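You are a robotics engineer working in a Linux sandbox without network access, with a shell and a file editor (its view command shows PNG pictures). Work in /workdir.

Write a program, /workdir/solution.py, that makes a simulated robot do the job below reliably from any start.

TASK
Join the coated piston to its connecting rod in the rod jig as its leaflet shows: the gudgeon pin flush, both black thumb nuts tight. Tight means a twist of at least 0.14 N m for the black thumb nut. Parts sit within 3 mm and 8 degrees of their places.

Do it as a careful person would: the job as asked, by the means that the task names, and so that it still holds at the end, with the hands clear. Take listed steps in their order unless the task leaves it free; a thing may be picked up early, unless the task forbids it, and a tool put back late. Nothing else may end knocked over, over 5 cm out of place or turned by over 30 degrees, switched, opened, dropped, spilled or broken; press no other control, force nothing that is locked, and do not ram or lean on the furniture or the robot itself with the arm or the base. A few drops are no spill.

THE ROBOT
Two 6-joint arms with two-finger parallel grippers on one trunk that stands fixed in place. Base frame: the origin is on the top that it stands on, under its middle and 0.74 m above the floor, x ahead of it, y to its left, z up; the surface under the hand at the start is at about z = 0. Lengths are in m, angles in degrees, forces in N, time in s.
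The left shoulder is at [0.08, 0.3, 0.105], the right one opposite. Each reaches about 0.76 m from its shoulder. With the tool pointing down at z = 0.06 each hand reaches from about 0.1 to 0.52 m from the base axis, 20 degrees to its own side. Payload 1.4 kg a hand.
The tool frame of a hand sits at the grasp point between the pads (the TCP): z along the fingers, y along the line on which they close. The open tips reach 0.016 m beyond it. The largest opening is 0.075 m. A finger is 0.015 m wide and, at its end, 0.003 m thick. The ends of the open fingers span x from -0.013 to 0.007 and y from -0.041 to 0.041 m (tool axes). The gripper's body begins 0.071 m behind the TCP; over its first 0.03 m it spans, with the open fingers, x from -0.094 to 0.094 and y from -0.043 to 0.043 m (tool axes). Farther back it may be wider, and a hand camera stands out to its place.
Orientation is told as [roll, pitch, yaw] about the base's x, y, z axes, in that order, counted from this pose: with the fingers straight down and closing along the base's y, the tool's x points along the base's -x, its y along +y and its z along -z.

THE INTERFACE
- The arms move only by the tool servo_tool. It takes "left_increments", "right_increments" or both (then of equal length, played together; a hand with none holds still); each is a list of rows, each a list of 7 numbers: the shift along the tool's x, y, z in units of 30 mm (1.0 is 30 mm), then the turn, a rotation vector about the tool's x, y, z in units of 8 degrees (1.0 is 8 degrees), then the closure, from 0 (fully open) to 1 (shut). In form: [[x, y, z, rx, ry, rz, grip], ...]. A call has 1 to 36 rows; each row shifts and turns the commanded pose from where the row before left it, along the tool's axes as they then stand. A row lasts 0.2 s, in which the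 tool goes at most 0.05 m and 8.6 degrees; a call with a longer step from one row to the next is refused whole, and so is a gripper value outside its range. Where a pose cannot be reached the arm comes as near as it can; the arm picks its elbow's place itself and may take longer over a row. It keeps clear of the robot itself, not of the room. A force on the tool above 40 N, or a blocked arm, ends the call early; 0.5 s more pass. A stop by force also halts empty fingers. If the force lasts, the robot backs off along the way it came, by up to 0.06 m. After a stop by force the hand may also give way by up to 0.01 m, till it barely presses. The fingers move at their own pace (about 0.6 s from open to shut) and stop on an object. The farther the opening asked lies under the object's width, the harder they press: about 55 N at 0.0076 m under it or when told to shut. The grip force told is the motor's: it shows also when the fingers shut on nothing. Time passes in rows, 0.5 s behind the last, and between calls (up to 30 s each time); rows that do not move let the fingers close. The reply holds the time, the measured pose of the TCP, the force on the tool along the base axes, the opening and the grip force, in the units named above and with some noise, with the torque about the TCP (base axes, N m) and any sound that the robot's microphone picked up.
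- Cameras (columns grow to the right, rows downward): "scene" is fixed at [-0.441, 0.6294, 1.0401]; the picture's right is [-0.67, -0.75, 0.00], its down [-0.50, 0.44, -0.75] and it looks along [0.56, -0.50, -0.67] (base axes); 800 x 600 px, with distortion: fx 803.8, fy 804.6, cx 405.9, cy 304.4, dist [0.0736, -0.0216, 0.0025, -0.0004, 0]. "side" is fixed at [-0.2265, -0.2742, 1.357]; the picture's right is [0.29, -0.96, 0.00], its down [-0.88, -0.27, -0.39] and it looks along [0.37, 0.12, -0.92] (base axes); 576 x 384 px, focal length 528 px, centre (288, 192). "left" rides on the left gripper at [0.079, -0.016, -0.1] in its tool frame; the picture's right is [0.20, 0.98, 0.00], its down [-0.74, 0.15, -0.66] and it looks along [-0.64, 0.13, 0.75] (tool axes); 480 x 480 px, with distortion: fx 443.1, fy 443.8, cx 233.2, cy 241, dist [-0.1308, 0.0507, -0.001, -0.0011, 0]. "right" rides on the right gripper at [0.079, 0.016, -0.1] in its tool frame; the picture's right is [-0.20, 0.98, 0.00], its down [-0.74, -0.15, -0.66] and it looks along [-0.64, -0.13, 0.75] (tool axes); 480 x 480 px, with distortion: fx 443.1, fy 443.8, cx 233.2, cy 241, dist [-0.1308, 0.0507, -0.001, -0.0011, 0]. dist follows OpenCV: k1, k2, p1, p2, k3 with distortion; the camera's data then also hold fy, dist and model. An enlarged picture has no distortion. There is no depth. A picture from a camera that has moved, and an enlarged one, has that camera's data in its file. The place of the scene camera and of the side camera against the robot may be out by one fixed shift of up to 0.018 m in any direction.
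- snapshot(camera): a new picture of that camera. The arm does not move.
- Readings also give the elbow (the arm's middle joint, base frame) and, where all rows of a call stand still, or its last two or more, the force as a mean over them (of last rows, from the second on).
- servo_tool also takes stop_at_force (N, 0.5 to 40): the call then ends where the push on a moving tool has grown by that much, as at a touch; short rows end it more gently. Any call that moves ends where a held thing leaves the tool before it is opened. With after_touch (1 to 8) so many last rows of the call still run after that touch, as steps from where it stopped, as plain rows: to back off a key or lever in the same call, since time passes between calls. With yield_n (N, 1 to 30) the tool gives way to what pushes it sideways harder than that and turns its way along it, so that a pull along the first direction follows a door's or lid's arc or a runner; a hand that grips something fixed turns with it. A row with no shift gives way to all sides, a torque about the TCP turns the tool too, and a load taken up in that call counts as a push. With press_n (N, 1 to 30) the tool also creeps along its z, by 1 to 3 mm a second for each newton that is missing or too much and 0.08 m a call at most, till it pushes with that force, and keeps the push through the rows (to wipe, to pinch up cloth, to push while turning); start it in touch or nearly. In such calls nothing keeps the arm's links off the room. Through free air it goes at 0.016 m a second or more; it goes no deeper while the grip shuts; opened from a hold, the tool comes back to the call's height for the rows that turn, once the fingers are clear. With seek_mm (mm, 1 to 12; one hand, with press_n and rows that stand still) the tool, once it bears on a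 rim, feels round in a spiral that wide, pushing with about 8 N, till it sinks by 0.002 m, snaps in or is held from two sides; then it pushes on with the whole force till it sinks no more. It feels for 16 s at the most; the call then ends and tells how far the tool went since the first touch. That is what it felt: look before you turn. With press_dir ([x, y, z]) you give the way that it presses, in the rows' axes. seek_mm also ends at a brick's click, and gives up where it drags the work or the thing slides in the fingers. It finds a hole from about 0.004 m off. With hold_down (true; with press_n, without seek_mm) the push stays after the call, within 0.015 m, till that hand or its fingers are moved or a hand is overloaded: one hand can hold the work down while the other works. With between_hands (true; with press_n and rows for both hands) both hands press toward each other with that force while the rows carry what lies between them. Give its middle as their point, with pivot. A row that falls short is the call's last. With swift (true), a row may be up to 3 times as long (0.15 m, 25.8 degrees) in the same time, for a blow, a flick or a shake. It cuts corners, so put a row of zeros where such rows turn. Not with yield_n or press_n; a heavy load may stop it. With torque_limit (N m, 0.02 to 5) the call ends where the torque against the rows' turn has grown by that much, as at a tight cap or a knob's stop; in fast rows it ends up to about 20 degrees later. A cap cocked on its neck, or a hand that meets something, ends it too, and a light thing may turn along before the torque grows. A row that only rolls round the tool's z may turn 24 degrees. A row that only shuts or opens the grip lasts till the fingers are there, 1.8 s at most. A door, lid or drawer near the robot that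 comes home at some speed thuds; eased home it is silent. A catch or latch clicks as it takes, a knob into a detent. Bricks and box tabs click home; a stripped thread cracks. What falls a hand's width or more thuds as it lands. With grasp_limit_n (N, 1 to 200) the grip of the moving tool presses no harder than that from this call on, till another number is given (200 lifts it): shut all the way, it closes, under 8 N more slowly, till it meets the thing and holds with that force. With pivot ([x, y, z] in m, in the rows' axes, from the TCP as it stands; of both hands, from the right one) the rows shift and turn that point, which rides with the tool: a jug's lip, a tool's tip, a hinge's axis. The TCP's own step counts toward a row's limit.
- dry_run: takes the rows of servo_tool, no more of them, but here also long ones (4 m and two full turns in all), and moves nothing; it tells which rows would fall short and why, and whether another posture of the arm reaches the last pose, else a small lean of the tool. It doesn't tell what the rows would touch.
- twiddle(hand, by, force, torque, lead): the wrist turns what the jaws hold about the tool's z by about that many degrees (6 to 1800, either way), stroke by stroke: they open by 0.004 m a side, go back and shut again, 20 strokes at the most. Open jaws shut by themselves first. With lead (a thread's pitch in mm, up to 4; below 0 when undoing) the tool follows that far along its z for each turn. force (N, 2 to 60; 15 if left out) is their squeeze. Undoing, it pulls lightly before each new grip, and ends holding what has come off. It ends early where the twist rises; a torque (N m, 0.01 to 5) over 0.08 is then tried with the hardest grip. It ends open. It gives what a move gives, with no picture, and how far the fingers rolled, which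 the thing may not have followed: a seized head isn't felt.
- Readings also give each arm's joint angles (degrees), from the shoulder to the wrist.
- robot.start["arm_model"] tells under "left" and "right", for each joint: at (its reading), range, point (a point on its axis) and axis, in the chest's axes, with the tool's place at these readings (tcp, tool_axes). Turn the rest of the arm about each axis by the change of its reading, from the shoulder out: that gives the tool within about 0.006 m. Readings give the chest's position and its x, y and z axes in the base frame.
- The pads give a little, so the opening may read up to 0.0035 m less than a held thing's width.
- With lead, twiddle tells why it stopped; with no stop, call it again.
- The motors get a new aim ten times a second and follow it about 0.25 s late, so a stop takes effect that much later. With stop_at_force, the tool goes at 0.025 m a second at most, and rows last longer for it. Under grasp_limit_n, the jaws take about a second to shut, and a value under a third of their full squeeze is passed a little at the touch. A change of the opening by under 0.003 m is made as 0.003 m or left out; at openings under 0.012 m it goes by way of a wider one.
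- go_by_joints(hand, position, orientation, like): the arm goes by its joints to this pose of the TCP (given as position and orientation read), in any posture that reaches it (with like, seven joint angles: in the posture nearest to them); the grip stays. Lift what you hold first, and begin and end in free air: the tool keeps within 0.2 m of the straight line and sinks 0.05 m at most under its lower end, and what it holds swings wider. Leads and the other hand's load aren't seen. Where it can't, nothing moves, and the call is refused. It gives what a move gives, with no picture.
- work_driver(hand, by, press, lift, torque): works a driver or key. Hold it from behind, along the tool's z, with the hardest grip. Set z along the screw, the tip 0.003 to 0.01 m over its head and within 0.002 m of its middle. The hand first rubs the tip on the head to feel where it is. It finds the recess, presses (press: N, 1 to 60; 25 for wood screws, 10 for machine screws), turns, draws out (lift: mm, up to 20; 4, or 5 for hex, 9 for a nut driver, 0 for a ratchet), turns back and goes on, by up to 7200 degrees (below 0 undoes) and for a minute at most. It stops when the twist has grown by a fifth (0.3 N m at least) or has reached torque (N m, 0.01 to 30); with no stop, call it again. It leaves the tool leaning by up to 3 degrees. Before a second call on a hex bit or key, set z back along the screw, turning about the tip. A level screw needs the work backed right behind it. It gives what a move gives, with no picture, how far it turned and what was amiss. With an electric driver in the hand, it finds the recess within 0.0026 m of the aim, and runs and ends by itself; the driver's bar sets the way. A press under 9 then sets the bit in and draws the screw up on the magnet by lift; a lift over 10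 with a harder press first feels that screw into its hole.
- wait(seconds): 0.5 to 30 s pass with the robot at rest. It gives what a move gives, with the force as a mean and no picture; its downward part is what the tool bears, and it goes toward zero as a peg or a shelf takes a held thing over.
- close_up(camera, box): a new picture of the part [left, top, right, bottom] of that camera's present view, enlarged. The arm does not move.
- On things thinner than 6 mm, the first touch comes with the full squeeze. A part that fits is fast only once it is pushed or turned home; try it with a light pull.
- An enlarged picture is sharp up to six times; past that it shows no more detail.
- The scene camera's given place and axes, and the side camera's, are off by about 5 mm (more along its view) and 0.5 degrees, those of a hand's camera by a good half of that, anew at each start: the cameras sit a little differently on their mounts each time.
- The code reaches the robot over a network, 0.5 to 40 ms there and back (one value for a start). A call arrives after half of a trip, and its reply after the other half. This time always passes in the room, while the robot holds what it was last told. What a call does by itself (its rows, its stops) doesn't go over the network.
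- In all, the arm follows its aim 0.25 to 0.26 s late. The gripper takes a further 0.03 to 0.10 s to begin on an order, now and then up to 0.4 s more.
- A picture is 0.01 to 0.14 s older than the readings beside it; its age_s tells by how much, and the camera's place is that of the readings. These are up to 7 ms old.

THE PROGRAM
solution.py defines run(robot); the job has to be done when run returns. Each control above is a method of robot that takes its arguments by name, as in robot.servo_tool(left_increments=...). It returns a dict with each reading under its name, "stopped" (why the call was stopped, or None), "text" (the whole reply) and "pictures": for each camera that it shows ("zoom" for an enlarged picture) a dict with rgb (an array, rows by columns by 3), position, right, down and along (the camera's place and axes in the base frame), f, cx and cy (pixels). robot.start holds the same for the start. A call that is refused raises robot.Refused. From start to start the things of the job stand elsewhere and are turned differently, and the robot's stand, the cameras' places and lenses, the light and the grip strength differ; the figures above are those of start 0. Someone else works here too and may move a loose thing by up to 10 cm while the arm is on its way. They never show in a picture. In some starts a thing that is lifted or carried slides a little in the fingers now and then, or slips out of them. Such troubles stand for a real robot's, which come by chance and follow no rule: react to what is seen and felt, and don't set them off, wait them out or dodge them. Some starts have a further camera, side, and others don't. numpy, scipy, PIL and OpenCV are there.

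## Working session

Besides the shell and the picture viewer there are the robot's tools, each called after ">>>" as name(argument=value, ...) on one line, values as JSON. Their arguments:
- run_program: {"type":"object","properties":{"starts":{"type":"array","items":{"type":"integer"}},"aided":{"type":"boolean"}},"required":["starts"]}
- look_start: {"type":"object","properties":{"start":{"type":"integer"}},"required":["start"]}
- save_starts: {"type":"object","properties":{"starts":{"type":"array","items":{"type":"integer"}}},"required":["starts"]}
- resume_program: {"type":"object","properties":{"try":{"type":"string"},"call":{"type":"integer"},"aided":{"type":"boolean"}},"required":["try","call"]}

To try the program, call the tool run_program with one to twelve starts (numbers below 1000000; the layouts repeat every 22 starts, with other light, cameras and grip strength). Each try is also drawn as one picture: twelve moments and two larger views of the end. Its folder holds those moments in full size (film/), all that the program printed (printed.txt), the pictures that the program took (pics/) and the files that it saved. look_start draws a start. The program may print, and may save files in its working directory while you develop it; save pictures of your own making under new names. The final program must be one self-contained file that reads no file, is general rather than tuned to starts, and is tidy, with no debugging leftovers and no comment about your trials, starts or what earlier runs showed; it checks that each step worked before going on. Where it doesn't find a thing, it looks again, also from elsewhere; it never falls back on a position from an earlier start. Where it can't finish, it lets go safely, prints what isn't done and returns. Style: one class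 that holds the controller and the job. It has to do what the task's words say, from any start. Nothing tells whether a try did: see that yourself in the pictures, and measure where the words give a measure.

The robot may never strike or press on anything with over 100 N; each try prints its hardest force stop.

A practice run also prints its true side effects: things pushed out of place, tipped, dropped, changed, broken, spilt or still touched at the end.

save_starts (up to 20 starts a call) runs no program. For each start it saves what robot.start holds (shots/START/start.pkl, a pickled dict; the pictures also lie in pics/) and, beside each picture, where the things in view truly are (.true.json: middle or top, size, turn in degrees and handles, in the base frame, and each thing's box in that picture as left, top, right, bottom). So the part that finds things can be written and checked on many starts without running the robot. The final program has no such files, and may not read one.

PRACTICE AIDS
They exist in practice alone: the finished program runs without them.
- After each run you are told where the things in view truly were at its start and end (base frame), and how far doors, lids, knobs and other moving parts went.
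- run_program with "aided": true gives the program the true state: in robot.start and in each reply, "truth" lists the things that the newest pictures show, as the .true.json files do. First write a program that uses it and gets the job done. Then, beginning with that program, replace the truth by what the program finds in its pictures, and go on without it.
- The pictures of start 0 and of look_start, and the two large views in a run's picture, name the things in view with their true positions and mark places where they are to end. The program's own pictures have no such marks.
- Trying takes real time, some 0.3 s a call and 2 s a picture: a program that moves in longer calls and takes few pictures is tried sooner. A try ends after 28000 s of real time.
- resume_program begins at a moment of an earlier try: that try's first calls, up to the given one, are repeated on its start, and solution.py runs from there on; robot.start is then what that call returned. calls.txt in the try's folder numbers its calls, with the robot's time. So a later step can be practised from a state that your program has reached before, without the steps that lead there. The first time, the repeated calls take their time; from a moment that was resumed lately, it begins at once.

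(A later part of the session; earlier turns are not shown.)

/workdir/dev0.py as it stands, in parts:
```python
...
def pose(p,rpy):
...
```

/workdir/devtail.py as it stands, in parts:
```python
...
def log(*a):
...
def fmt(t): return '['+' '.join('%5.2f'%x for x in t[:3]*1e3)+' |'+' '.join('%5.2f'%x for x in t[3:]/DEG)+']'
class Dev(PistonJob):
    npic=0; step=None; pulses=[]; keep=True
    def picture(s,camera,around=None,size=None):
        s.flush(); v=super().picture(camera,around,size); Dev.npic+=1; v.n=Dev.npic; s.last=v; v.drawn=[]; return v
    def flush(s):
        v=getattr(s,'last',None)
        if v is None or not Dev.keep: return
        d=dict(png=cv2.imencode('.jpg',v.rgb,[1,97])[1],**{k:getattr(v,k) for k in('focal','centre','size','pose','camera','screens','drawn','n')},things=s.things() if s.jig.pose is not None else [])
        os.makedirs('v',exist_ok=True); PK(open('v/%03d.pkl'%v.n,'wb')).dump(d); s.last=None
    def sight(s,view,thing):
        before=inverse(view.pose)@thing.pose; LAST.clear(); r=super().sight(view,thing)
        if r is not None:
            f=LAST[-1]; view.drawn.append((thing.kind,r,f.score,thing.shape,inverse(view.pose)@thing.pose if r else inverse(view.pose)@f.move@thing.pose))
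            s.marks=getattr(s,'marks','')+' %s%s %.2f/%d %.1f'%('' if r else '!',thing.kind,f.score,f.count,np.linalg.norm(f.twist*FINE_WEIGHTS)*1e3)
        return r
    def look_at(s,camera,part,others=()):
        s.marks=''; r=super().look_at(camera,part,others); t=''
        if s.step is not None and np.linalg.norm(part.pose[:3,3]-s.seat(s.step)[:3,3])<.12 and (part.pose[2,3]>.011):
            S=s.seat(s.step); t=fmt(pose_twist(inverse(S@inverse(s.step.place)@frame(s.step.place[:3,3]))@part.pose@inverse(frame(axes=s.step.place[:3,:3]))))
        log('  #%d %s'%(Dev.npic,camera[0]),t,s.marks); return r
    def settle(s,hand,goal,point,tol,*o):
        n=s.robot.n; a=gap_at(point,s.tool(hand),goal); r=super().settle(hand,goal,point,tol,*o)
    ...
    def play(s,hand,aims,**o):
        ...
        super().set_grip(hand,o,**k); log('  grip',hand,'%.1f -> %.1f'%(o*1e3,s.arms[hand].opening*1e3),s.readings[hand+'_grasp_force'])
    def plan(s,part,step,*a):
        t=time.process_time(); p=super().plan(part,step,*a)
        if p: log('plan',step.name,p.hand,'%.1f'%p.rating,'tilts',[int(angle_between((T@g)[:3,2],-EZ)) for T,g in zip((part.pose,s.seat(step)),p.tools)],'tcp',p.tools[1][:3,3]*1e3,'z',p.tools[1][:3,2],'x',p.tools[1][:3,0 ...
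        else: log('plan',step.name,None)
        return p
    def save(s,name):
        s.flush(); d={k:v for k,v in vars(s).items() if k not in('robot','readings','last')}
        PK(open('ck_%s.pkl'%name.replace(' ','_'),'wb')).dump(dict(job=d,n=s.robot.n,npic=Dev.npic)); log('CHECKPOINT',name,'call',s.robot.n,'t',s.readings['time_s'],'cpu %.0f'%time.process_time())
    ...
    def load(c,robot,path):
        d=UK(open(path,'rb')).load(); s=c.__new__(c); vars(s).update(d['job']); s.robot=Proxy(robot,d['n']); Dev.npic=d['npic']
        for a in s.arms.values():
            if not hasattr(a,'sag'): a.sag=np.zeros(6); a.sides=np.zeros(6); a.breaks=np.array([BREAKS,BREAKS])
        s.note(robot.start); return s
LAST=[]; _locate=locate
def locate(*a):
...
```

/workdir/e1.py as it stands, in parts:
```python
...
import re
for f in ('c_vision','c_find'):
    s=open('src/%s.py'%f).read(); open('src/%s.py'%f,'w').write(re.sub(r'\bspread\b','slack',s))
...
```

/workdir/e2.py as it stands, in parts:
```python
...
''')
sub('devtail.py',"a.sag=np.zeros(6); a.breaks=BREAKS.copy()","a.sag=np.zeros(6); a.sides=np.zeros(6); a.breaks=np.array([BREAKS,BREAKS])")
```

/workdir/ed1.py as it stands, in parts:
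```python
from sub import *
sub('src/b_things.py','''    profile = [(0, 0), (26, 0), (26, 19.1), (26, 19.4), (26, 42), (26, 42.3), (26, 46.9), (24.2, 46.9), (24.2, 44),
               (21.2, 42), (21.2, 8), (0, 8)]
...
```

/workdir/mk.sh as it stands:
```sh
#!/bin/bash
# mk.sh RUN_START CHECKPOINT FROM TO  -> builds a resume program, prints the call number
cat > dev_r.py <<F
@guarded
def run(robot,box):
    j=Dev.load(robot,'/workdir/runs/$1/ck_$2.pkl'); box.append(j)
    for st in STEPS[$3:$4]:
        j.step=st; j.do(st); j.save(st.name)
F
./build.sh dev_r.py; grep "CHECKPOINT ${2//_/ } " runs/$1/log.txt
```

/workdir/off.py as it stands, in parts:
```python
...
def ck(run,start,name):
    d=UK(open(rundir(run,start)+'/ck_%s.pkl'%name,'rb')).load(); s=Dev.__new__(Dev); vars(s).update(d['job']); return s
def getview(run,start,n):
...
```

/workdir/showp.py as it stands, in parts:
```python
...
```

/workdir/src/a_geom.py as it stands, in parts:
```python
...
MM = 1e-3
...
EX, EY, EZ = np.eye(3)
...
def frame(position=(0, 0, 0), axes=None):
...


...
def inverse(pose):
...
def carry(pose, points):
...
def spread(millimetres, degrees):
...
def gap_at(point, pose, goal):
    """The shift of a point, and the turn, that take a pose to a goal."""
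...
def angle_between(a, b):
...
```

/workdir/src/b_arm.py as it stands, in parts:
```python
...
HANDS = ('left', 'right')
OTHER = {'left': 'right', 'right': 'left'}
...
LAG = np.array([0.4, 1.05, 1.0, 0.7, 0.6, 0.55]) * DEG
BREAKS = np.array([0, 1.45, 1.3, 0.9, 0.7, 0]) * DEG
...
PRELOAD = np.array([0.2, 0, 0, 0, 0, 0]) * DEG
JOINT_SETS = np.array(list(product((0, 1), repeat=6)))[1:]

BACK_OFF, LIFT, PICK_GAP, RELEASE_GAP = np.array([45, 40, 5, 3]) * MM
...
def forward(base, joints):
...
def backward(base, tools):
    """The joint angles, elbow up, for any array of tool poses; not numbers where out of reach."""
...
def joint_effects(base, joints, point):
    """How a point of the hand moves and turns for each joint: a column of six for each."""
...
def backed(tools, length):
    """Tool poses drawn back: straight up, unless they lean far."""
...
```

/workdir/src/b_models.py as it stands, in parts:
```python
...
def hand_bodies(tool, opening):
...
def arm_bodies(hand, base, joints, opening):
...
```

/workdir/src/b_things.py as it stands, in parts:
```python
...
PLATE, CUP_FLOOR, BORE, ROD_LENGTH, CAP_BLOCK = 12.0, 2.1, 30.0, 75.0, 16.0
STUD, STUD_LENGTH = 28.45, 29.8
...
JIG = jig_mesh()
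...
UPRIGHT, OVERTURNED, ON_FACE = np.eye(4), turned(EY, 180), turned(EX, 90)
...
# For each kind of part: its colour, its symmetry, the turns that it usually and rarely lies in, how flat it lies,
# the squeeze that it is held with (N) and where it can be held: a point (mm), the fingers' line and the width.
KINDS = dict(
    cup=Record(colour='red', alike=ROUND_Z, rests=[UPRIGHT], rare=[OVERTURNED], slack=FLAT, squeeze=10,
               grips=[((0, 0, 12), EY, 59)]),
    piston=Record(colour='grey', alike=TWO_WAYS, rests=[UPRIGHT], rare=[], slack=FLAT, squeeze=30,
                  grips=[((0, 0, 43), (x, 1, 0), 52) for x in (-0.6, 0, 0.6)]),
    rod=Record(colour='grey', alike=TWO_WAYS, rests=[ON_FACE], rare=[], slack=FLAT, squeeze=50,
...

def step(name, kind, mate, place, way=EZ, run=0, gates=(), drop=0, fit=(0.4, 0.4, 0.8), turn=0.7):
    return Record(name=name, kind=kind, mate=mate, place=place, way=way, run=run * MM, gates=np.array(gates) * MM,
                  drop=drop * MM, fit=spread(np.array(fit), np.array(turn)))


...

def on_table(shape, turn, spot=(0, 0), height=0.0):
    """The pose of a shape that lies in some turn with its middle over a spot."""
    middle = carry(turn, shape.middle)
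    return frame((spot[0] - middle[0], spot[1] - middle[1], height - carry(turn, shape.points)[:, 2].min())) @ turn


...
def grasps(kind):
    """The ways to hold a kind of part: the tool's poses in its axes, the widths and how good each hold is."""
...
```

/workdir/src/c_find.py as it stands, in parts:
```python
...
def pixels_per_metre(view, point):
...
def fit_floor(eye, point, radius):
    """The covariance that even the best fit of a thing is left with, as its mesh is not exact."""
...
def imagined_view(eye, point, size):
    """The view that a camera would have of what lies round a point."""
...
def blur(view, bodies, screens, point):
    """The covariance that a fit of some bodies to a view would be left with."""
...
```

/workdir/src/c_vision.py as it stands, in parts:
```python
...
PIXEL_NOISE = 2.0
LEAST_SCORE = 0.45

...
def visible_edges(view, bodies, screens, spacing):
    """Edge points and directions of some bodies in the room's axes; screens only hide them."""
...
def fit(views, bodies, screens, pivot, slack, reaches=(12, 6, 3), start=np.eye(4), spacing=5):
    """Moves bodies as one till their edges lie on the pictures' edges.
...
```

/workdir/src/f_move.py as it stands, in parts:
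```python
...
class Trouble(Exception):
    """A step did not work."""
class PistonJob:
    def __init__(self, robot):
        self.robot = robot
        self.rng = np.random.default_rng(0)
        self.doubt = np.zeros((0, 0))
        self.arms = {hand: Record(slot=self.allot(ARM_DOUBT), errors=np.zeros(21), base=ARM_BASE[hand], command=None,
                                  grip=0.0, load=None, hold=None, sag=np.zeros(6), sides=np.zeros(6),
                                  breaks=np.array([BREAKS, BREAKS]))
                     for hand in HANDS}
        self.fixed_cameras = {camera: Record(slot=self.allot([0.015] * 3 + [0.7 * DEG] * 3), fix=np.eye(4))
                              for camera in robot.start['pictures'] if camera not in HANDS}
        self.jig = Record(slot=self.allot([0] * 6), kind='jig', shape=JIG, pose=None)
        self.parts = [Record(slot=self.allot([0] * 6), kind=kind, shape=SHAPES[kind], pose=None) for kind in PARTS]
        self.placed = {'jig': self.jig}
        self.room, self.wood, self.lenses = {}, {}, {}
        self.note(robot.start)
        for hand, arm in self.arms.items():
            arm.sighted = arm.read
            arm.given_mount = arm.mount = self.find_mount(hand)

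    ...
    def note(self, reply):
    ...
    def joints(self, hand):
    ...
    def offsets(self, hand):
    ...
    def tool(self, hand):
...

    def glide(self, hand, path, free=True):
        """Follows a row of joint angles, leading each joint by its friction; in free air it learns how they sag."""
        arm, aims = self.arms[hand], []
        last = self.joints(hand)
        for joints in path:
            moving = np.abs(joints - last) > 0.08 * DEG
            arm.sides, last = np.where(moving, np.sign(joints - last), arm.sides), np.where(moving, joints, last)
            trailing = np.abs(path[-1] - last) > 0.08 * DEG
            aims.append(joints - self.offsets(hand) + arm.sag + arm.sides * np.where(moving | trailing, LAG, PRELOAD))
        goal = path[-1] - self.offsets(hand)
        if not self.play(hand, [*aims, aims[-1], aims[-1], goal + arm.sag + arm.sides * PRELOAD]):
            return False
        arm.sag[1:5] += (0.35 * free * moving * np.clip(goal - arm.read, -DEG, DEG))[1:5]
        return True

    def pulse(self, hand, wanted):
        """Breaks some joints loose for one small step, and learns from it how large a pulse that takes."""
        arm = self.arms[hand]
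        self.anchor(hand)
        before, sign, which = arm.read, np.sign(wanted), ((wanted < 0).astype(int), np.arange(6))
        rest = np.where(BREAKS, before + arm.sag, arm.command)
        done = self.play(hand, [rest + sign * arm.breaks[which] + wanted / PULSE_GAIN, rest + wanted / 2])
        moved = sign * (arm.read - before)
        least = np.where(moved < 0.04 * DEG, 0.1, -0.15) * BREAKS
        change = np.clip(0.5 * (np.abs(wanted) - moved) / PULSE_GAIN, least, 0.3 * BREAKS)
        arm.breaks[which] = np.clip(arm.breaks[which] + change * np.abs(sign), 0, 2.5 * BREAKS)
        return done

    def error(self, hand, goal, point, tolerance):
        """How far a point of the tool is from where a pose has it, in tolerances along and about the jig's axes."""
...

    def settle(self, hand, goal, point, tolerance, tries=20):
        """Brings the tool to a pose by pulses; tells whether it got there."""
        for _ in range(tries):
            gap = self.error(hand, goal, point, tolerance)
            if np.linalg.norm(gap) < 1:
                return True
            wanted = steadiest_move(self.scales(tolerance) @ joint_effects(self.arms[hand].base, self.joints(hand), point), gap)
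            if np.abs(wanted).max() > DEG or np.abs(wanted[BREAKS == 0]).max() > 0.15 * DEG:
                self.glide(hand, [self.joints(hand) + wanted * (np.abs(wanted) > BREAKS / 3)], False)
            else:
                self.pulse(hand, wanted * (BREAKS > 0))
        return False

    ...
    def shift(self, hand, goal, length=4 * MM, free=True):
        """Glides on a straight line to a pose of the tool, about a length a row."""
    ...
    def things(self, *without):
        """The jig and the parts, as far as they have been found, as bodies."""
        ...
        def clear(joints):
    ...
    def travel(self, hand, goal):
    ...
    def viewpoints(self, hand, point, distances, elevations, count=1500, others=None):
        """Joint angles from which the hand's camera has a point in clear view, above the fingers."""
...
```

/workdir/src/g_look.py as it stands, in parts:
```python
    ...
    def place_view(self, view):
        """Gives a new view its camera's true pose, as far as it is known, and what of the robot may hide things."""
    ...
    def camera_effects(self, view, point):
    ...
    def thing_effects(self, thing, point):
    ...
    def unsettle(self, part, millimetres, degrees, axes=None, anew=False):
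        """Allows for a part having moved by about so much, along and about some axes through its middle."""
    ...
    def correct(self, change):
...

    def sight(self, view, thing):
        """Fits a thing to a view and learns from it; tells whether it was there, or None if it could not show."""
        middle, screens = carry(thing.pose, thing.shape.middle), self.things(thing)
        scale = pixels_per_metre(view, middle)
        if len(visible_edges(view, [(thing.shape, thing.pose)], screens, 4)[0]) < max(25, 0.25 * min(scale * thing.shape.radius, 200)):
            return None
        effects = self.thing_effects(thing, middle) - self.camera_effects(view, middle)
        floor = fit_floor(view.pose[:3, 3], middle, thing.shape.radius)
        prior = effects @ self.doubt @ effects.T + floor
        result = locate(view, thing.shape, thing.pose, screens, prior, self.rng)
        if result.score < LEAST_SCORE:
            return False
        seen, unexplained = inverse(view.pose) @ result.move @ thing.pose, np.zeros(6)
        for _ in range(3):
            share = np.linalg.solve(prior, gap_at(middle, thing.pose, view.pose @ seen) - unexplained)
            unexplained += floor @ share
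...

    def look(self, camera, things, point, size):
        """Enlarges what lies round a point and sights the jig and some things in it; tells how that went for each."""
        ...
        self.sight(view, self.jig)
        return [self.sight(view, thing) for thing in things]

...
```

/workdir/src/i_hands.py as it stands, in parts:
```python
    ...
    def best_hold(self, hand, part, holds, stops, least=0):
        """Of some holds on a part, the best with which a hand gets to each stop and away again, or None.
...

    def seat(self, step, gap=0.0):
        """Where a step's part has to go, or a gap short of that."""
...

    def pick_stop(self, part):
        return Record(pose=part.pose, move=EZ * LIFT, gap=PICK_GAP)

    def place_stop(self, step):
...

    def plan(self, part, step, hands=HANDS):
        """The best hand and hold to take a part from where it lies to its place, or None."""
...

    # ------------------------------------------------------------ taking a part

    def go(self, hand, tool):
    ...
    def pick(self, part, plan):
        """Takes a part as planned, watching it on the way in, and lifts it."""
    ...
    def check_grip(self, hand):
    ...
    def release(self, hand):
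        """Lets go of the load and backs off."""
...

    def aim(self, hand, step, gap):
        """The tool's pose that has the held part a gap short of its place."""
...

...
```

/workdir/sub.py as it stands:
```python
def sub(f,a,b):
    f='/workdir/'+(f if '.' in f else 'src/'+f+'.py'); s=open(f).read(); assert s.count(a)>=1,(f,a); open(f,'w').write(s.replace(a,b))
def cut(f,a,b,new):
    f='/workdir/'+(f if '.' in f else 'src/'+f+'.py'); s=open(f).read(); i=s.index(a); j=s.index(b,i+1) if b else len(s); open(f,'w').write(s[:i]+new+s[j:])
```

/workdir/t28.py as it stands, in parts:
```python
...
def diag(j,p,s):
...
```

```bash
cd /workdir && cat > ed2.py <<'E'
from sub import *
cut('b_things','def step(name','def on_table','''def gate(mate, contact, point, millimetres, degrees):
    return Record(mate=mate, contact=contact * MM, point=np.array(point) * MM, fit=spread(np.array(millimetres), np.array(degrees)))


def step(name, kind, place, run, gates, drop=1, ways=(EZ,)):
    return [Record(name=name, kind=kind, place=place, way=way, run=run * MM, gates=gates, drop=drop * MM) for way in ways]


def above(height, aside=0):
    return frame((aside * MM, 0, height * MM))


# The leaflet's steps. A part's place is given in the jig's axes. It comes in along a way (the run, mm) and is let go the
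# drop (mm) short of its place. At a gate, so many mm short of its place, it meets a close fit with a mate: there a point
# of it has to be lined up within so many mm and degrees, along and about the jig's axes.
SMALL_END = PLATE + CUP_FLOOR + BORE
BIG_END = SMALL_END + ROD_LENGTH
STEPS = [step('cup', 'cup', above(PLATE), 102, [gate('jig', 3, (0, 0, 0), (0.45, 0.45, 0.8), (0.8, 0.8, 30))], 0.5),
         step('piston', 'piston', above(PLATE + CUP_FLOOR), 100, [gate('cup', 11.6, (0, 0, 0), (0.5, 0.5, 0.8), 0.9)]),
         step('rod', 'rod', above(SMALL_END), 50, [gate('piston', 23.2, (0, 0, -11), (1.2, 0.4, 0.8), 1.1),
                                                   gate('jig', 9.6, (0, 0, 53), (0.35, 0.8, 0.8), 0.8)]),
         step('gudgeon pin', 'pin', above(SMALL_END), 65, [gate('piston', 49, (0, 0, 0), (0.6, 1, 0.6), (0.8, 30, 0.8))], 20, (EY, -EY)),
         step('lower shell', 'shell', above(BIG_END), 56, [gate('rod', 10.4, (0, 0, -10), (1, 0.3, 0.8), (1, 1.5, 0.7))]),
         step('journal', 'spool', above(BIG_END), 52, [gate('lower shell', 8.4, (0, 0, 0), (1, 0.35, 0.8), (0.9, 30, 0.9))]),
         step('upper shell', 'shell', above(BIG_END) @ OVERTURNED, 38, [gate('journal', 8.4, (0, 0, 0), (1, 0.35, 0.8), (1, 1.5, 0.9))], 4),
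         step('cap', 'cap', above(BIG_END), 42, [gate('rod', STUD_LENGTH, (0, 0, 0), (0.35, 0.35, 0.8), (0.8, 0.6, 0.5))], 4),
         step('near nut', 'nut', above(BIG_END + CAP_BLOCK, -STUD), 22, [gate('rod', 13.8, (0, 0, 0), (0.4, 0.4, 0.8), (1.5, 1.5, 30))]),
         step('far nut', 'nut', above(BIG_END + CAP_BLOCK, STUD), 22, [gate('rod', 13.8, (0, 0, 0), (0.4, 0.4, 0.8), (1.5, 1.5, 30))])]
HOVER, ENTERED = 1.5 * MM, 1.2 * MM
NUDGES = np.array([(0, 0, 0)] + [np.array(signs) * size for size in (1.5, 3)
                                 for signs in ((1, 1, 1), (-1, -1, -1), (1, -1, -1), (-1, 1, 1))])


''')
for k,w in (('cup',.1),('piston',1.2),('rod',2.1),('pin',.5),('shell',.1),('spool',.3),('cap',1.1),('nut',.1)):
    s=open('src/b_things.py').read(); i=s.index('    %s=Record(colour'%k); j=s.index('squeeze=',i); open('src/b_things.py','w').write(s[:j]+'weight=%s, '%w+s[j:])
sub('b_things','# the squeeze that it is held with (N) and','# its weight and the squeeze that it is held with (N), and')
sub('b_arm','JOINT_SETS =','STIFFNESS = np.array([80, 80, 80, 12, 12, 12])\nJOINT_SETS =')
sub('c_vision','LEAST_SCORE = 0.45','LEAST_SCORE, LEAST_TRACKING_SCORE = 0.45, 0.33')
sub('f_move','''    def glide(self''','''    def sag(self, hand, joints):
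        """How much an arm's aims have to lie beyond where it is to rest: what its load needs and what has been learnt."""
        arm = self.arms[hand]
        if not arm.load:
            return arm.sag
        middle = carry(forward(arm.base, joints) @ arm.hold, arm.load.shape.middle)
        return arm.sag + KINDS[arm.load.kind].weight * joint_effects(arm.base, joints, middle)[2] / STIFFNESS

    def glide(self''')
sub('f_move','''            aims.append(joints - self.offsets(hand) + arm.sag + arm.sides * np.where(moving | trailing, LAG, PRELOAD))
        goal = path[-1] - self.offsets(hand)
        if not self.play(hand, [*aims, aims[-1], aims[-1], goal + arm.sag + arm.sides * PRELOAD]):
            return False
        arm.sag[1:5] += (0.35 * free''','''            rest = joints - self.offsets(hand) + self.sag(hand, joints)
            aims.append(rest + arm.sides * np.where(moving | trailing, LAG, PRELOAD))
        goal = path[-1] - self.offsets(hand)
        if not self.play(hand, [*aims, aims[-1], aims[-1], rest + arm.sides * PRELOAD]):
            return False
        arm.sag[1:5] += (0.4 * free''')
sub('f_move','np.where(BREAKS, before + arm.sag, arm.command)','np.where(BREAKS, before + self.sag(hand, self.joints(hand)), arm.command)')
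sub('f_move','tolerance, tries=20):','tolerance, free=True, tries=20):')
sub('f_move','(np.abs(wanted) > BREAKS / 3)], False)','(np.abs(wanted) > BREAKS / 3)], free)')
cut('g_look','    def sight(self','    def look(self','''    def sight(self, view, thing, slack=0):
        """Fits a thing to a view and learns from it; tells whether it was there, or None if it could not show.

        A part that is not quite where it should be is tried again with some slack (mm and degrees)."""
        middle, screens = carry(thing.pose, thing.shape.middle), self.things(thing)
        scale = pixels_per_metre(view, middle)
        if len(visible_edges(view, [(thing.shape, thing.pose)], screens, 4)[0]) < max(25, 0.25 * min(scale * thing.shape.radius, 200)):
            return None
        effects = self.thing_effects(thing, middle) - self.camera_effects(view, middle)
        floor = fit_floor(view.pose[:3, 3], middle, thing.shape.radius)
        prior = effects @ self.doubt @ effects.T + floor
        result = locate(view, thing.shape, thing.pose, screens, prior, self.rng)
        if slack and (result.score < LEAST_SCORE or result.twist @ np.linalg.solve(prior, result.twist) > 25):
            wider = prior + np.diag(spread(slack, slack) ** 2)
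            other = locate(view, thing.shape, thing.pose, screens, wider, self.rng)
            if other.score > max(LEAST_SCORE, result.score + 0.08 * (result.score < LEAST_SCORE) - 0.01):
                self.unsettle(thing, slack, slack)
                prior, result = wider, other
        if result.score < LEAST_TRACKING_SCORE:
            return False
        seen, unexplained = inverse(view.pose) @ result.move @ thing.pose, np.zeros(6)
        for _ in range(3):
            share = np.linalg.solve(prior, gap_at(middle, thing.pose, view.pose @ seen) - unexplained)
            unexplained += floor @ share
            self.correct(self.doubt @ effects.T @ share)
            self.place_view(view)
        gain = self.doubt @ effects.T @ np.linalg.inv(prior)
        self.doubt = self.doubt - gain @ (prior - result.covariance) @ gain.T
        return True

''')
sub('g_look','return [self.sight(view, thing) for thing in things]','return [self.sight(view, thing, 3) for thing in things]')
sub('f_move',"kind='jig', shape=JIG, pose=None)","kind='jig', shape=JIG, pose=None, place=np.eye(4))")
cut('i_hands','    def seat(self','    def pick_stop','''    def seat(self, step, gap=0.0, mate=None):
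        """Where a step's part has to go, or a gap short of that, going by where one of its mates is."""
        mate = self.placed[mate or step.gates[-1].mate]
        axes = mate.pose @ inverse(mate.place)
        if mate.kind not in ('piston', 'rod'):
            axes = frame(mate.pose[:3, 3] - carry(self.jig.pose, mate.place[:3, 3])) @ self.jig.pose
        return axes @ frame(step.way * gap) @ step.place

''')
cut('i_hands','    def plan(self','    # ------------------------------------------------------------ taking','''    def plan(self, part, steps):
        """The best hand, hold and way to take a part from where it lies to its place, or None."""
        holds, best = grasps(part.kind), None
        if part.kind == 'nut':
            square = (holds.tools[:, 2, 2] < -0.999) & (np.abs(holds.tools[:, 0, 3]) < MM)
            holds = Record(**{name: values[square] for name, values in vars(holds).items()})
        for hand, step in product(HANDS, steps):
            found = self.best_hold(hand, part, holds, [self.pick_stop(part), self.place_stop(step)], best.rating if best else 0)
            if found:
                best, found.step, found.part = found, step, part
        return best

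''')
cut('i_hands','    def aim(self',None,'''    def aim(self, hand, step, gap, mate=None):
        """The tool's pose that has the held part a gap short of its place."""
        return self.seat(step, gap, mate) @ inverse(self.arms[hand].hold)

    def gap(self, part, step, gate):
        """How far a part is short of its place."""
        seat = self.seat(step, 0, gate.mate)
        return (carry(part.pose, gate.point) - carry(seat, gate.point)) @ seat[:3, :3] @ step.place[:3, :3].T @ step.way

    def post_watcher(self, hand, step, gate):
        """Brings the other hand's camera to where it best shows how the held part stands to a gate."""
        arm, other, part = self.arms[hand], OTHER[hand], self.arms[hand].load
        final = self.aim(hand, step, step.drop)
        tools = np.array([self.aim(hand, step, gate.contact + HOVER), self.tool(hand), final, backed(final, BACK_OFF)])
        worker = [arm_bodies(hand, arm.base, joints, arm.opening) for joints in backward(arm.base, tools)]
        held, mates = (part.shape, tools[0] @ arm.hold), [(each.shape, each.pose) for each in self.placed.values()]
        middle, point, scales = carry(held[1], part.shape.middle), carry(held[1], gate.point), self.scales(gate.fit)

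        def information(view, screens):
            return np.linalg.inv(blur(view, [held], screens + mates, point) + blur(view, mates, screens + [held], point))

        lens = Record(**{**vars(self.lenses[hand]), 'pose': tools[0] @ arm.mount, 'screens': []})
        own = information(lens, hand_bodies(tools[0], arm.opening))
        options = self.viewpoints(other, middle, (0.19, 0.3), (0, 55), 8000, sum(worker, [held]))[:120]
        eyes = (forward(self.arms[other].base, options) @ self.arms[other].mount)[:, :3, 3]
        views = [imagined_view(eye, middle, 2 * part.shape.radius + 0.05) for eye in eyes]
        costs = [np.trace(scales @ np.linalg.inv(own + information(view, worker[0])) @ scales.T) for view in views]
        return any(self.travel(other, options[k]) for k in np.argsort(costs)[:4])

    def watch(self, part, cameras):
        """Sights a part and those that are in place with some cameras; tells whether any of them found it."""
        others = [each for each in self.placed.values() if each is not self.jig and each is not part]
        return any([self.look_at(camera, part, others) for camera in cameras])

    def follow(self, hand, touching):
        """Sights the held part and its mates again; where they may have touched, all of them may have moved."""
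        part = self.arms[hand].load
        self.unsettle(part, np.array([0.1, 0.03, 0.1]) * (1 + 2 * touching), 0.1 + 0.3 * touching, self.tool(hand)[:3, :3])
        for mate in self.placed.values():
            if touching and mate is not self.jig:
                self.unsettle(mate, [0.2, 0.2, 0.05], 0.2)
        self.check_grip(hand)
        if not self.watch(part, [hand, OTHER[hand]]):
            raise Trouble('the %s was lost from sight' % part.kind)

    def steer(self, hand, step, gate, gap, nudge=np.zeros(3)):
        """The tool's goal for a gap, nudged aside by some tolerances, and where the gate's point is now."""
        aside = self.jig.pose[:3, :3] @ (nudge * gate.fit[:3] * (step.way == 0))
        return frame(aside) @ self.aim(hand, step, gap, gate.mate), carry(self.arms[hand].load.pose, gate.point)

    def line_up(self, hand, step, gate, level, free, slack=1.0, nudge=np.zeros(3)):
        """Brings the held part to a level, its gap short of its place; tells whether the cameras then show it there."""
        arm, stalled = self.arms[hand], 0
        for _ in range(20):
            gap = self.gap(arm.load, step, gate)
            if np.linalg.norm(self.error(hand, *self.steer(hand, step, gate, level, nudge), slack * gate.fit)) < 1.4:
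                return True
            astray = np.linalg.norm(self.error(hand, *self.steer(hand, step, gate, gap), np.maximum(spread(2.5, 2), gate.fit)))
            if free and gap > level + 6 * MM and astray < 1:
                self.shift(hand, self.aim(hand, step, max(gap - 0.03, level + 0.3 * (gap - level)), gate.mate), 3 * MM)
            else:
                goal, breaks = max(level, gap - 4 * MM * (astray < 1 or not free)), arm.breaks.copy()
                tolerance = gate.fit * (slack if goal == level else max(slack, 2))
                if not self.settle(hand, *self.steer(hand, step, gate, goal, nudge), tolerance, free, 20 if free else 8) and not free:
                    arm.breaks = breaks
            self.follow(hand, not free)
            stalled += not free and gap > level + 2 * MM and self.gap(arm.load, step, gate) > gap - 0.7 * MM
            if stalled > 2:
                break
        return False

    def thread(self, hand, step, gate, free):
        """Lines the held part up at a gate and leads it through; where it lands on the rim, tries again a little aside."""
        arm, nudges = self.arms[hand], list(NUDGES)
        for _ in range(12):
            self.line_up(hand, step, gate, gate.contact + HOVER, free, nudge=nudges[0])
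            if self.gap(arm.load, step, gate) > gate.contact + 3 * HOVER:
                break
            breaks = arm.breaks.copy()
            self.settle(hand, *self.steer(hand, step, gate, gate.contact - 2 * ENTERED, nudges[0]), 1.4 * gate.fit, False, 6)
            arm.breaks = breaks
            self.follow(hand, True)
            gap = self.gap(arm.load, step, gate)
            if gap < gate.contact - ENTERED:
                return
            if np.linalg.norm(self.error(hand, *self.steer(hand, step, gate, gap, nudges[0]), gate.fit)) < 1.5:
                nudges.append(nudges.pop(0))
        raise Trouble('the %s did not go in' % step.name)

    def bring(self, plan):
        """Carries the held part to its place and sets it in."""
        hand, part, step, arm = plan.hand, plan.part, plan.step, self.arms[plan.hand]
        arm.hold = arm.hold @ plan.tools[0] @ inverse(plan.tools[1])
        self.note(self.readings)
        self.unsettle(part, [1.5, 0.5, 1.5], [1, 3, 1], self.tool(hand)[:3, :3], anew=True)
        self.go(hand, self.aim(hand, step, step.run))
        for gate in step.gates:
            self.post_watcher(hand, step, gate)
            self.follow(hand, gate is not step.gates[0])
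            self.thread(hand, step, gate, gate is step.gates[0])
        if not self.line_up(hand, step, gate, step.drop, False, 2):
            raise Trouble('the %s did not go home' % step.name)
        self.release(hand)
        self.watch(part, [OTHER[hand], hand])
        part.place, self.placed[step.name] = step.place, part

    def do(self, steps):
        loose = [part for part in self.parts if part.kind == steps[0].kind and not any(part is each for each in self.placed.values())]
        plan = max(filter(None, [self.plan(part, steps) for part in loose if part.pose is not None]), key=lambda each: each.rating)
        self.pick(plan.part, plan)
        self.bring(plan)
''')
# dev tail
sub('devtail.py','''    def sight(s,view,thing):
        before=inverse(view.pose)@thing.pose; LAST.clear(); r=super().sight(view,thing)
        if r is not None:
            f=LAST[-1];''','''    def sight(s,view,thing,*a):
        before=inverse(view.pose)@thing.pose; LAST.clear(); r=super().sight(view,thing,*a)
        if r is not None:
            f=max(LAST,key=lambda f:f.score);''')
sub('devtail.py',"('' if r else '!',thing.kind,","('' if r else '!',thing.kind[:3]+'*'*(len(LAST)>1),")
sub('devtail.py',"' %s%s %.2f/%d %.1f'%(","' %s%s %.0f/%d %.1f'%(")
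sub('devtail.py',"thing.kind[:3]+'*'*(len(LAST)>1),f.score,","thing.kind[:3]+'*'*(len(LAST)>1),f.score*100,")
cut('devtail.py',"        if s.step is not None and","        log('  #",'''        if s.step is not None and np.linalg.norm(part.pose[:3,3]-s.seat(s.step)[:3,3])<.12 and (part.pose[2,3]>.011):
            g=s.gate or s.step.gates[-1]; S=s.seat(s.step,0,g.mate); R=S[:3,:3]@s.step.place[:3,:3].T
            t=-gap_at(carry(part.pose,g.point),part.pose,S); t=fmt(np.r_[R.T@(carry(part.pose,g.point)-carry(S,g.point)),R.T@t[3:]])
''')
sub('devtail.py','npic=0; step=None;','npic=0; step=None; gate=None;')
cut('devtail.py','    def plan(s','    def save','''    def plan(s,part,steps,*a):
        t=time.process_time(); p=super().plan(part,steps,*a); step=steps[0]
        if p: log('plan',step.name,p.hand,'%.1f'%p.rating,'tilts',[int(angle_between((T@g)[:3,2],-EZ)) for T,g in zip((part.pose,s.seat(step)),p.tools)],'tcp',p.tools[1][:3,3]*1e3,'z',p.tools[1][:3,2],'x',p.tools[1][:3,0],'way',p.step.way,'%.1fs'%(time.process_time()-t))
        else: log('plan',step.name,None)
        return p
    def bring(s,plan): s.step=plan.step; s.gate=plan.step.gates[0]; return super().bring(plan)
    def post_watcher(s,hand,step,gate,*a):
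        s.gate=gate; t=time.process_time(); r=super().post_watcher(hand,step,gate,*a); o=OTHER[hand]
        e=carry(inverse(s.seat(step,gate.contact)@inverse(frame(axes=step.place[:3,:3]))),(s.tool(o)@s.arms[o].mount)[:3,3])
        log(' watcher',r,'az %.0f el %.0f d %.0f'%(np.degrees(np.arctan2(e[1],e[0])),np.degrees(np.arctan2(e[2],np.hypot(*e[:2]))),np.linalg.norm(e)*1e3),'%.1fs'%(time.process_time()-t)); return r
''')
sub('devtail.py',"        s.note(robot.start); return s","        s.patch(); s.note(robot.start); return s\n    def patch(s):\n        s.step=s.gate=None\n        for n,p in s.placed.items(): p.place=np.eye(4) if n=='jig' else [x[0].place for x in STEPS if x[0].name==n][0]")
sub('off.py',"vars(s).update(d['job']); return s","vars(s).update(d['job']); s.patch()\n    for a in s.arms.values():\n        if not hasattr(a,'sag'): a.sag=np.zeros(6); a.sides=np.zeros(6); a.breaks=np.array([BREAKS,BREAKS])\n    return s")
sub('mk.sh','j.step=st; j.do(st); j.save(st.name)','j.do(st); j.save(st[0].name)')
E
python ed2.py; cat dev2.py; ./mk.sh 016_start0 piston 2 3
```

```text
@guarded
def run(robot,box):
    j=Dev(Proxy(robot)); box.append(j); j.survey(); log('missing',[p.kind for p in j.missing()],list(j.room)); j.save('survey')
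    for st in STEPS[:2]:
        j.step=st; j.do(st); j.save(st.name)
CHECKPOINT piston call 318 t 399.7 cpu 17
```

>>> resume_program(try="016_start0", call=318)

```text
start 0: the program ran to its end; ended at 607 s after 171 calls; force stops 17, the hardest at 40 N; side effects: rod rod is still touched; picture: runs/022_start0/film.png
truly, at the start (base frame, m): 
truly, at the end (base frame, m): 
ed pose is now the measured one
The left arm was stopped: stopped in row 6 (left hand): the force on the tool passed its limit at 40 N (the readings are from after the stop); the commanded pose is now the measured one
The left arm was stopped: stopped in row 3 (left hand): the force on the tool passed its limit at 40 N (the readings are from after the stop); the commanded pose is now the measured one
The left arm was stopped: stopped in row 6 (left hand): the force on the tool passed its limit at 40 N (the readings are from after the stop); the commanded pose is now the measured one
The left arm was stopped: stopped in row 6 (left hand): the force on the tool passed its limit at 40 N (the readings are from after the stop); the commanded pose is now the measured one
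The left arm was stopped: stopped in row 7 (left hand): the force on the tool passed its limit at 40 N (the readings are from after the stop); the commanded pose is now the measured one
The left arm was stopped: stopped in row 6 (left hand): the force on the tool passed its limit at 40 N (the readings are from after the stop); the commanded pose is now the measured one
The left arm was stopped: stopped in row 6 (left hand): the force on the tool passed its limit at 40 N (the readings are from after the stop); the commanded pose is now the measured one
The left arm was stopped: stopped in row 3 (left hand): the force on the tool passed its limit at 40 N (the readings are from after the stop); the commanded pose is now the measured one
The left arm was stopped: stopped in row 6 (left hand): the force on the tool passed its limit at 40 N (the readings are from after the stop); the commanded pose is now the measured one
The left arm was stopped: stopped in row 7 (left hand): the force on the tool passed its limit at 40 N (the readings are from after the stop); the commanded pose is now the measured one
y", line 1752, in bring
    self.thread(hand, step, gate, gate is step.gates[0])
    ~~~~~~~~~~~^^^^^^^^^^^^^^^^^^^^^^^^^^^^^^^^^^^^^^^^^
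  File "solution.py", line 1728, in thread
    self.line_up(hand, step, gate, gate.contact + HOVER, free, nudge=nudges[0])
    ~~~~~~~~~~~~^^^^^^^^^^^^^^^^^^^^^^^^^^^^^^^^^^^^^^^^^^^^^^^^^^^^^^^^^^^^^^^
  File "solution.py", line 1718, in line_up
    self.follow(hand, not free)
    ~~~~~~~~~~~^^^^^^^^^^^^^^^^
  File "solution.py", line 1696, in follow
    raise Trouble('the %s was lost from sight' % part.kind)
<run_path>.Trouble: the rod was lost from sight

cpu 23
```

```bash
cd /workdir && cut -c1-190 runs/022_start0/log.txt | head -70
```

```text
plan rod left 13.8 tilts [5, 95] tcp [ 0.   10.   89.11] z [ 0.   -1.    0.09] x [ 0.   -0.09 -1.  ] way [0. 0. 1.] 0.8s
  grip left 71.6 -> 72.1 0.1
  #78 l   rod 64/410 5.6
  settle True 2 11.0 -> [-0.15 -0.57 -0.45 | 0.46  0.50  0.11] F [-1.4, 0.5, -1.9]
  #79 l   rod 62/509 1.9
  settle True 3 3.5 -> [ 0.57 -0.06 -0.76 | 0.25 -0.24  0.12] F [5.7, -3.4, 1.2]
  #80 l   rod 62/584 1.4
  settle True 7 0.9 -> [ 0.09  0.04  0.14 | 0.34 -0.25  0.14] F [1.2, 0.2, 0.0]
  grip left 0.0 -> 60.2 54.8
  #81 l   rod 58/564 0.3
 watcher True az -160 el 42 d 298 1.5s
  #82 l [-1.97 -0.02 44.39 | 0.78 -0.05 -2.05]  rod 66/563 0.5
  #83 r [-4.58  3.61 39.37 | 1.71  0.62 -2.41]  jig 61/568 2.7 cup 66/61 2.0 pis* 46/269 3.6 rod 54/391 6.6
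  settle True 4 6.0 -> [-0.77 -0.19  0.84 |-1.18 -0.62  0.60] F [-1.7, 1.2, -1.5]
  #84 l [ 1.21 -0.32 39.16 | 1.01  0.53 -0.45]  rod 67/566 0.9
  #85 r [ 0.39 -0.37 38.75 | 1.13  0.51 -0.76]  jig 62/566 0.7 cup 68/64 1.3 pis* 43/252 0.9 rod 54/403 0.9
  #86 l [-1.99 -0.55 31.41 |-0.06  0.07 -0.14]  jig 63/99 2.3 rod 66/566 0.5
  #87 r [-2.25  0.24 31.16 | 0.13  0.06 -0.25]  jig 61/592 0.4 cup 71/66 2.4 pis* 41/250 1.8 rod 55/416 2.8
  #88 l [ 4.43  0.99 31.43 |-0.75 -0.84  0.43]  jig 60/156 0.9 rod 67/564 0.5
  #89 r [14.89  3.82 39.93 | 3.51  2.68  0.36]  jig 61/602 0.2 cup 70/69 0.2 pis* 46/295 13.7 rod 55/424 2.6
  settle True 3 15.6 -> [-1.40 -0.24  0.10 |-0.72 -0.34  0.83] F [-1.2, 1.1, -1.5]
  #90 l [ 2.91 -0.84 41.82 | 0.33  0.12 -0.65]  rod 65/557 0.5
  #91 r [ 1.64  0.64 38.94 | 0.71  0.68 -1.32]  jig 61/591 0.1 pis* 45/276 2.6 rod 55/422 4.3
  settle True 1 2.0 -> [-1.74 -0.27  0.00 |-0.51 -0.54  0.81] F [-0.7, 3.0, -1.7]
  #92 l [ 1.68 -0.74 39.71 | 0.32  0.38 -0.84]  jig 75/65 1.1 rod 66/571 0.6
  #93 r [ 1.60 -0.13 39.58 | 0.59  0.58 -1.08]  jig 61/592 0.2 pis* 46/274 2.8 rod 56/424 2.7
  #94 l [ 3.28 -3.13 40.01 |-1.51 -1.34 -0.15]  jig 74/62 1.1 rod 65/566 0.8
  #95 r [ 3.13 -2.25 39.84 |-1.32 -1.27 -0.52]  jig 62/589 0.1 pis 45/249 0.3 rod 58/425 2.9
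  settle True 1 4.0 -> [-0.95 -0.28  0.11 | 1.08  1.14  0.33] F [-0.2, 1.4, -1.7]
  #96 l [ 0.82 -0.19 39.52 |-1.22 -1.08 -0.35]  jig 75/59 0.7 rod 65/567 0.9
  #97 r [ 0.75  0.10 39.47 |-1.10 -1.01 -0.63]  jig 61/617 0.1 pis* 47/228 2.7 rod 56/418 2.3
  #98 l [ 3.82 -5.30 40.42 |-1.78 -1.56 -0.20]  jig 73/65 0.4 rod 64/566 0.9
  #99 r [ 3.73 -4.83 40.30 |-1.57 -1.50 -0.33]  jig 62/590 0.1 pis* 46/219 5.5 rod 57/439 2.7
  settle True 4 6.2 -> [-1.20  0.09 -0.30 | 1.30  0.11  0.29] F [-1.9, -0.1, 0.4]
  #100 l [ 0.80 -0.61 40.56 |-1.39 -0.01 -0.21]  jig 78/55 0.8 rod 64/569 0.9
  #101 r [ 0.70 -0.12 40.47 |-1.29  0.04 -0.25]  jig 61/612 0.1 pis* 45/181 5.7 rod 57/418 2.5
  #102 l [ 0.92 -2.13 39.92 |-1.47 -0.82 -0.32]  jig 78/66 0.5 rod 64/565 0.6
  #103 r [ 0.86 -1.23 39.54 |-1.28 -0.69 -0.40]  jig 61/616 0.1 pis* 46/214 3.0 rod 50/419 3.1
  #104 l [ 1.56 -2.63 39.87 |-1.69 -1.15 -0.46]  jig 75/67 1.3 rod 66/565 0.6
  #105 r [ 1.49 -2.13 39.61 |-1.52 -1.05 -0.55]  jig 61/618 0.1 pis* 49/281 3.5 rod 50/426 2.6
  settle True 4 2.8 -> [-1.47  0.04 -0.29 | 1.32  0.11 -0.25] F [-2.6, 1.4, 1.0]
  #106 l [ 0.96 -0.79 39.56 |-1.28 -0.08  0.29]  jig 78/68 1.3 rod 66/564 0.6
  #107 r [ 0.88 -0.19 39.29 |-0.99  0.02  0.23]  jig 62/625 0.1 pis* 48/249 4.7 rod 52/423 3.2
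  #108 l [ 1.89 -3.02 39.93 |-1.49 -0.67  0.04]  jig 76/68 1.2 rod 64/563 0.3
  #109 r [ 2.18  0.32 38.61 | 0.11 -0.14 -0.06]  jig 62/604 0.0 pis* 47/213 5.2 rod* 57/417 3.4
  #110 l [ 2.11 -2.56 39.86 |-1.00 -1.02 -0.00]  jig 74/71 0.6 rod 66/570 1.9
  #111 r [ 2.05 -1.59 39.38 |-0.66 -0.94 -0.04]  jig 61/610 0.1 pis* 45/216 5.7 rod 53/420 3.0
  settle True 6 2.7 -> [ 0.52 -0.58  0.62 | 0.17  0.52 -0.09] F [0.3, 2.2, 0.7]
  #112 l [-0.83  0.54 38.87 |-0.20 -0.64 -0.11]  jig 79/73 1.0 rod 52/573 0.9
  #113 r [-1.84  6.57 38.24 | 3.24  0.33  0.18]  jig 62/613 0.2 pis* 47/307 5.6 rod* 52/359 3.8
  settle False 20 7.0 -> [ 2.16 -1.66  5.31 |-2.63 -1.70 -0.78] F [-1.4, -0.7, 1.2]
  #114 l [-1.43  8.15 35.94 | 6.87  0.81  0.95]  jig 83/115 0.4 rod* 65/586 3.6
  #115 r [-1.67  9.60 35.38 | 7.13  0.84  0.73]  jig 64/632 0.2 pis* 48/251 2.8 rod 49/335 2.6
  settle False 20 10.4 -> [ 5.72  0.31 11.47 |-6.25 -3.39  0.17] F [0.2, -6.3, 25.5]
  #116 l [-0.79 11.68 35.39 |12.60  1.94  0.42]  jig 75/167 10.2 rod* 66/564 6.3
  #117 r [ 1.99  9.98 33.93 |17.29  7.69 -0.64]  jig 63/594 0.1 pis* 50/341 6.3 rod 49/308 2.6
  settle False 36 14.2 -> [ 3.31 -11.41  9.12 |-17.83 -10.85 -3.04] F [3.0, -2.1, -3.0]
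  #118 l [-10.05 17.35 22.98 |19.86 10.12  1.02]  jig 54/173 6.4 !rod* 22/602 9.9
  #119 r [-5.67 17.70 24.83 |21.34 14.51  0.09]  jig 60/680 0.2 pis* 46/340 4.4 !rod* 25/291 9.8
Traceback (most recent call last):
  File "solution.py", line 1842, in run
    try: f(robot,box)
         ~^^^^^^^^^^^
  File "solution.py", line 1851, in run
    j.do(st); j.save(st[0].name)
    ~~~~^^^^
  File "solution.py", line 1763, in do
    self.bring(plan)
    ~~~~~~~~~~^^^^^^
  File "solution.py", line 1819, in bring
```

```bash
cd /workdir && python off.py 22 3 440 0:83,87,89,91,101,113
```

```text
(no output)
```

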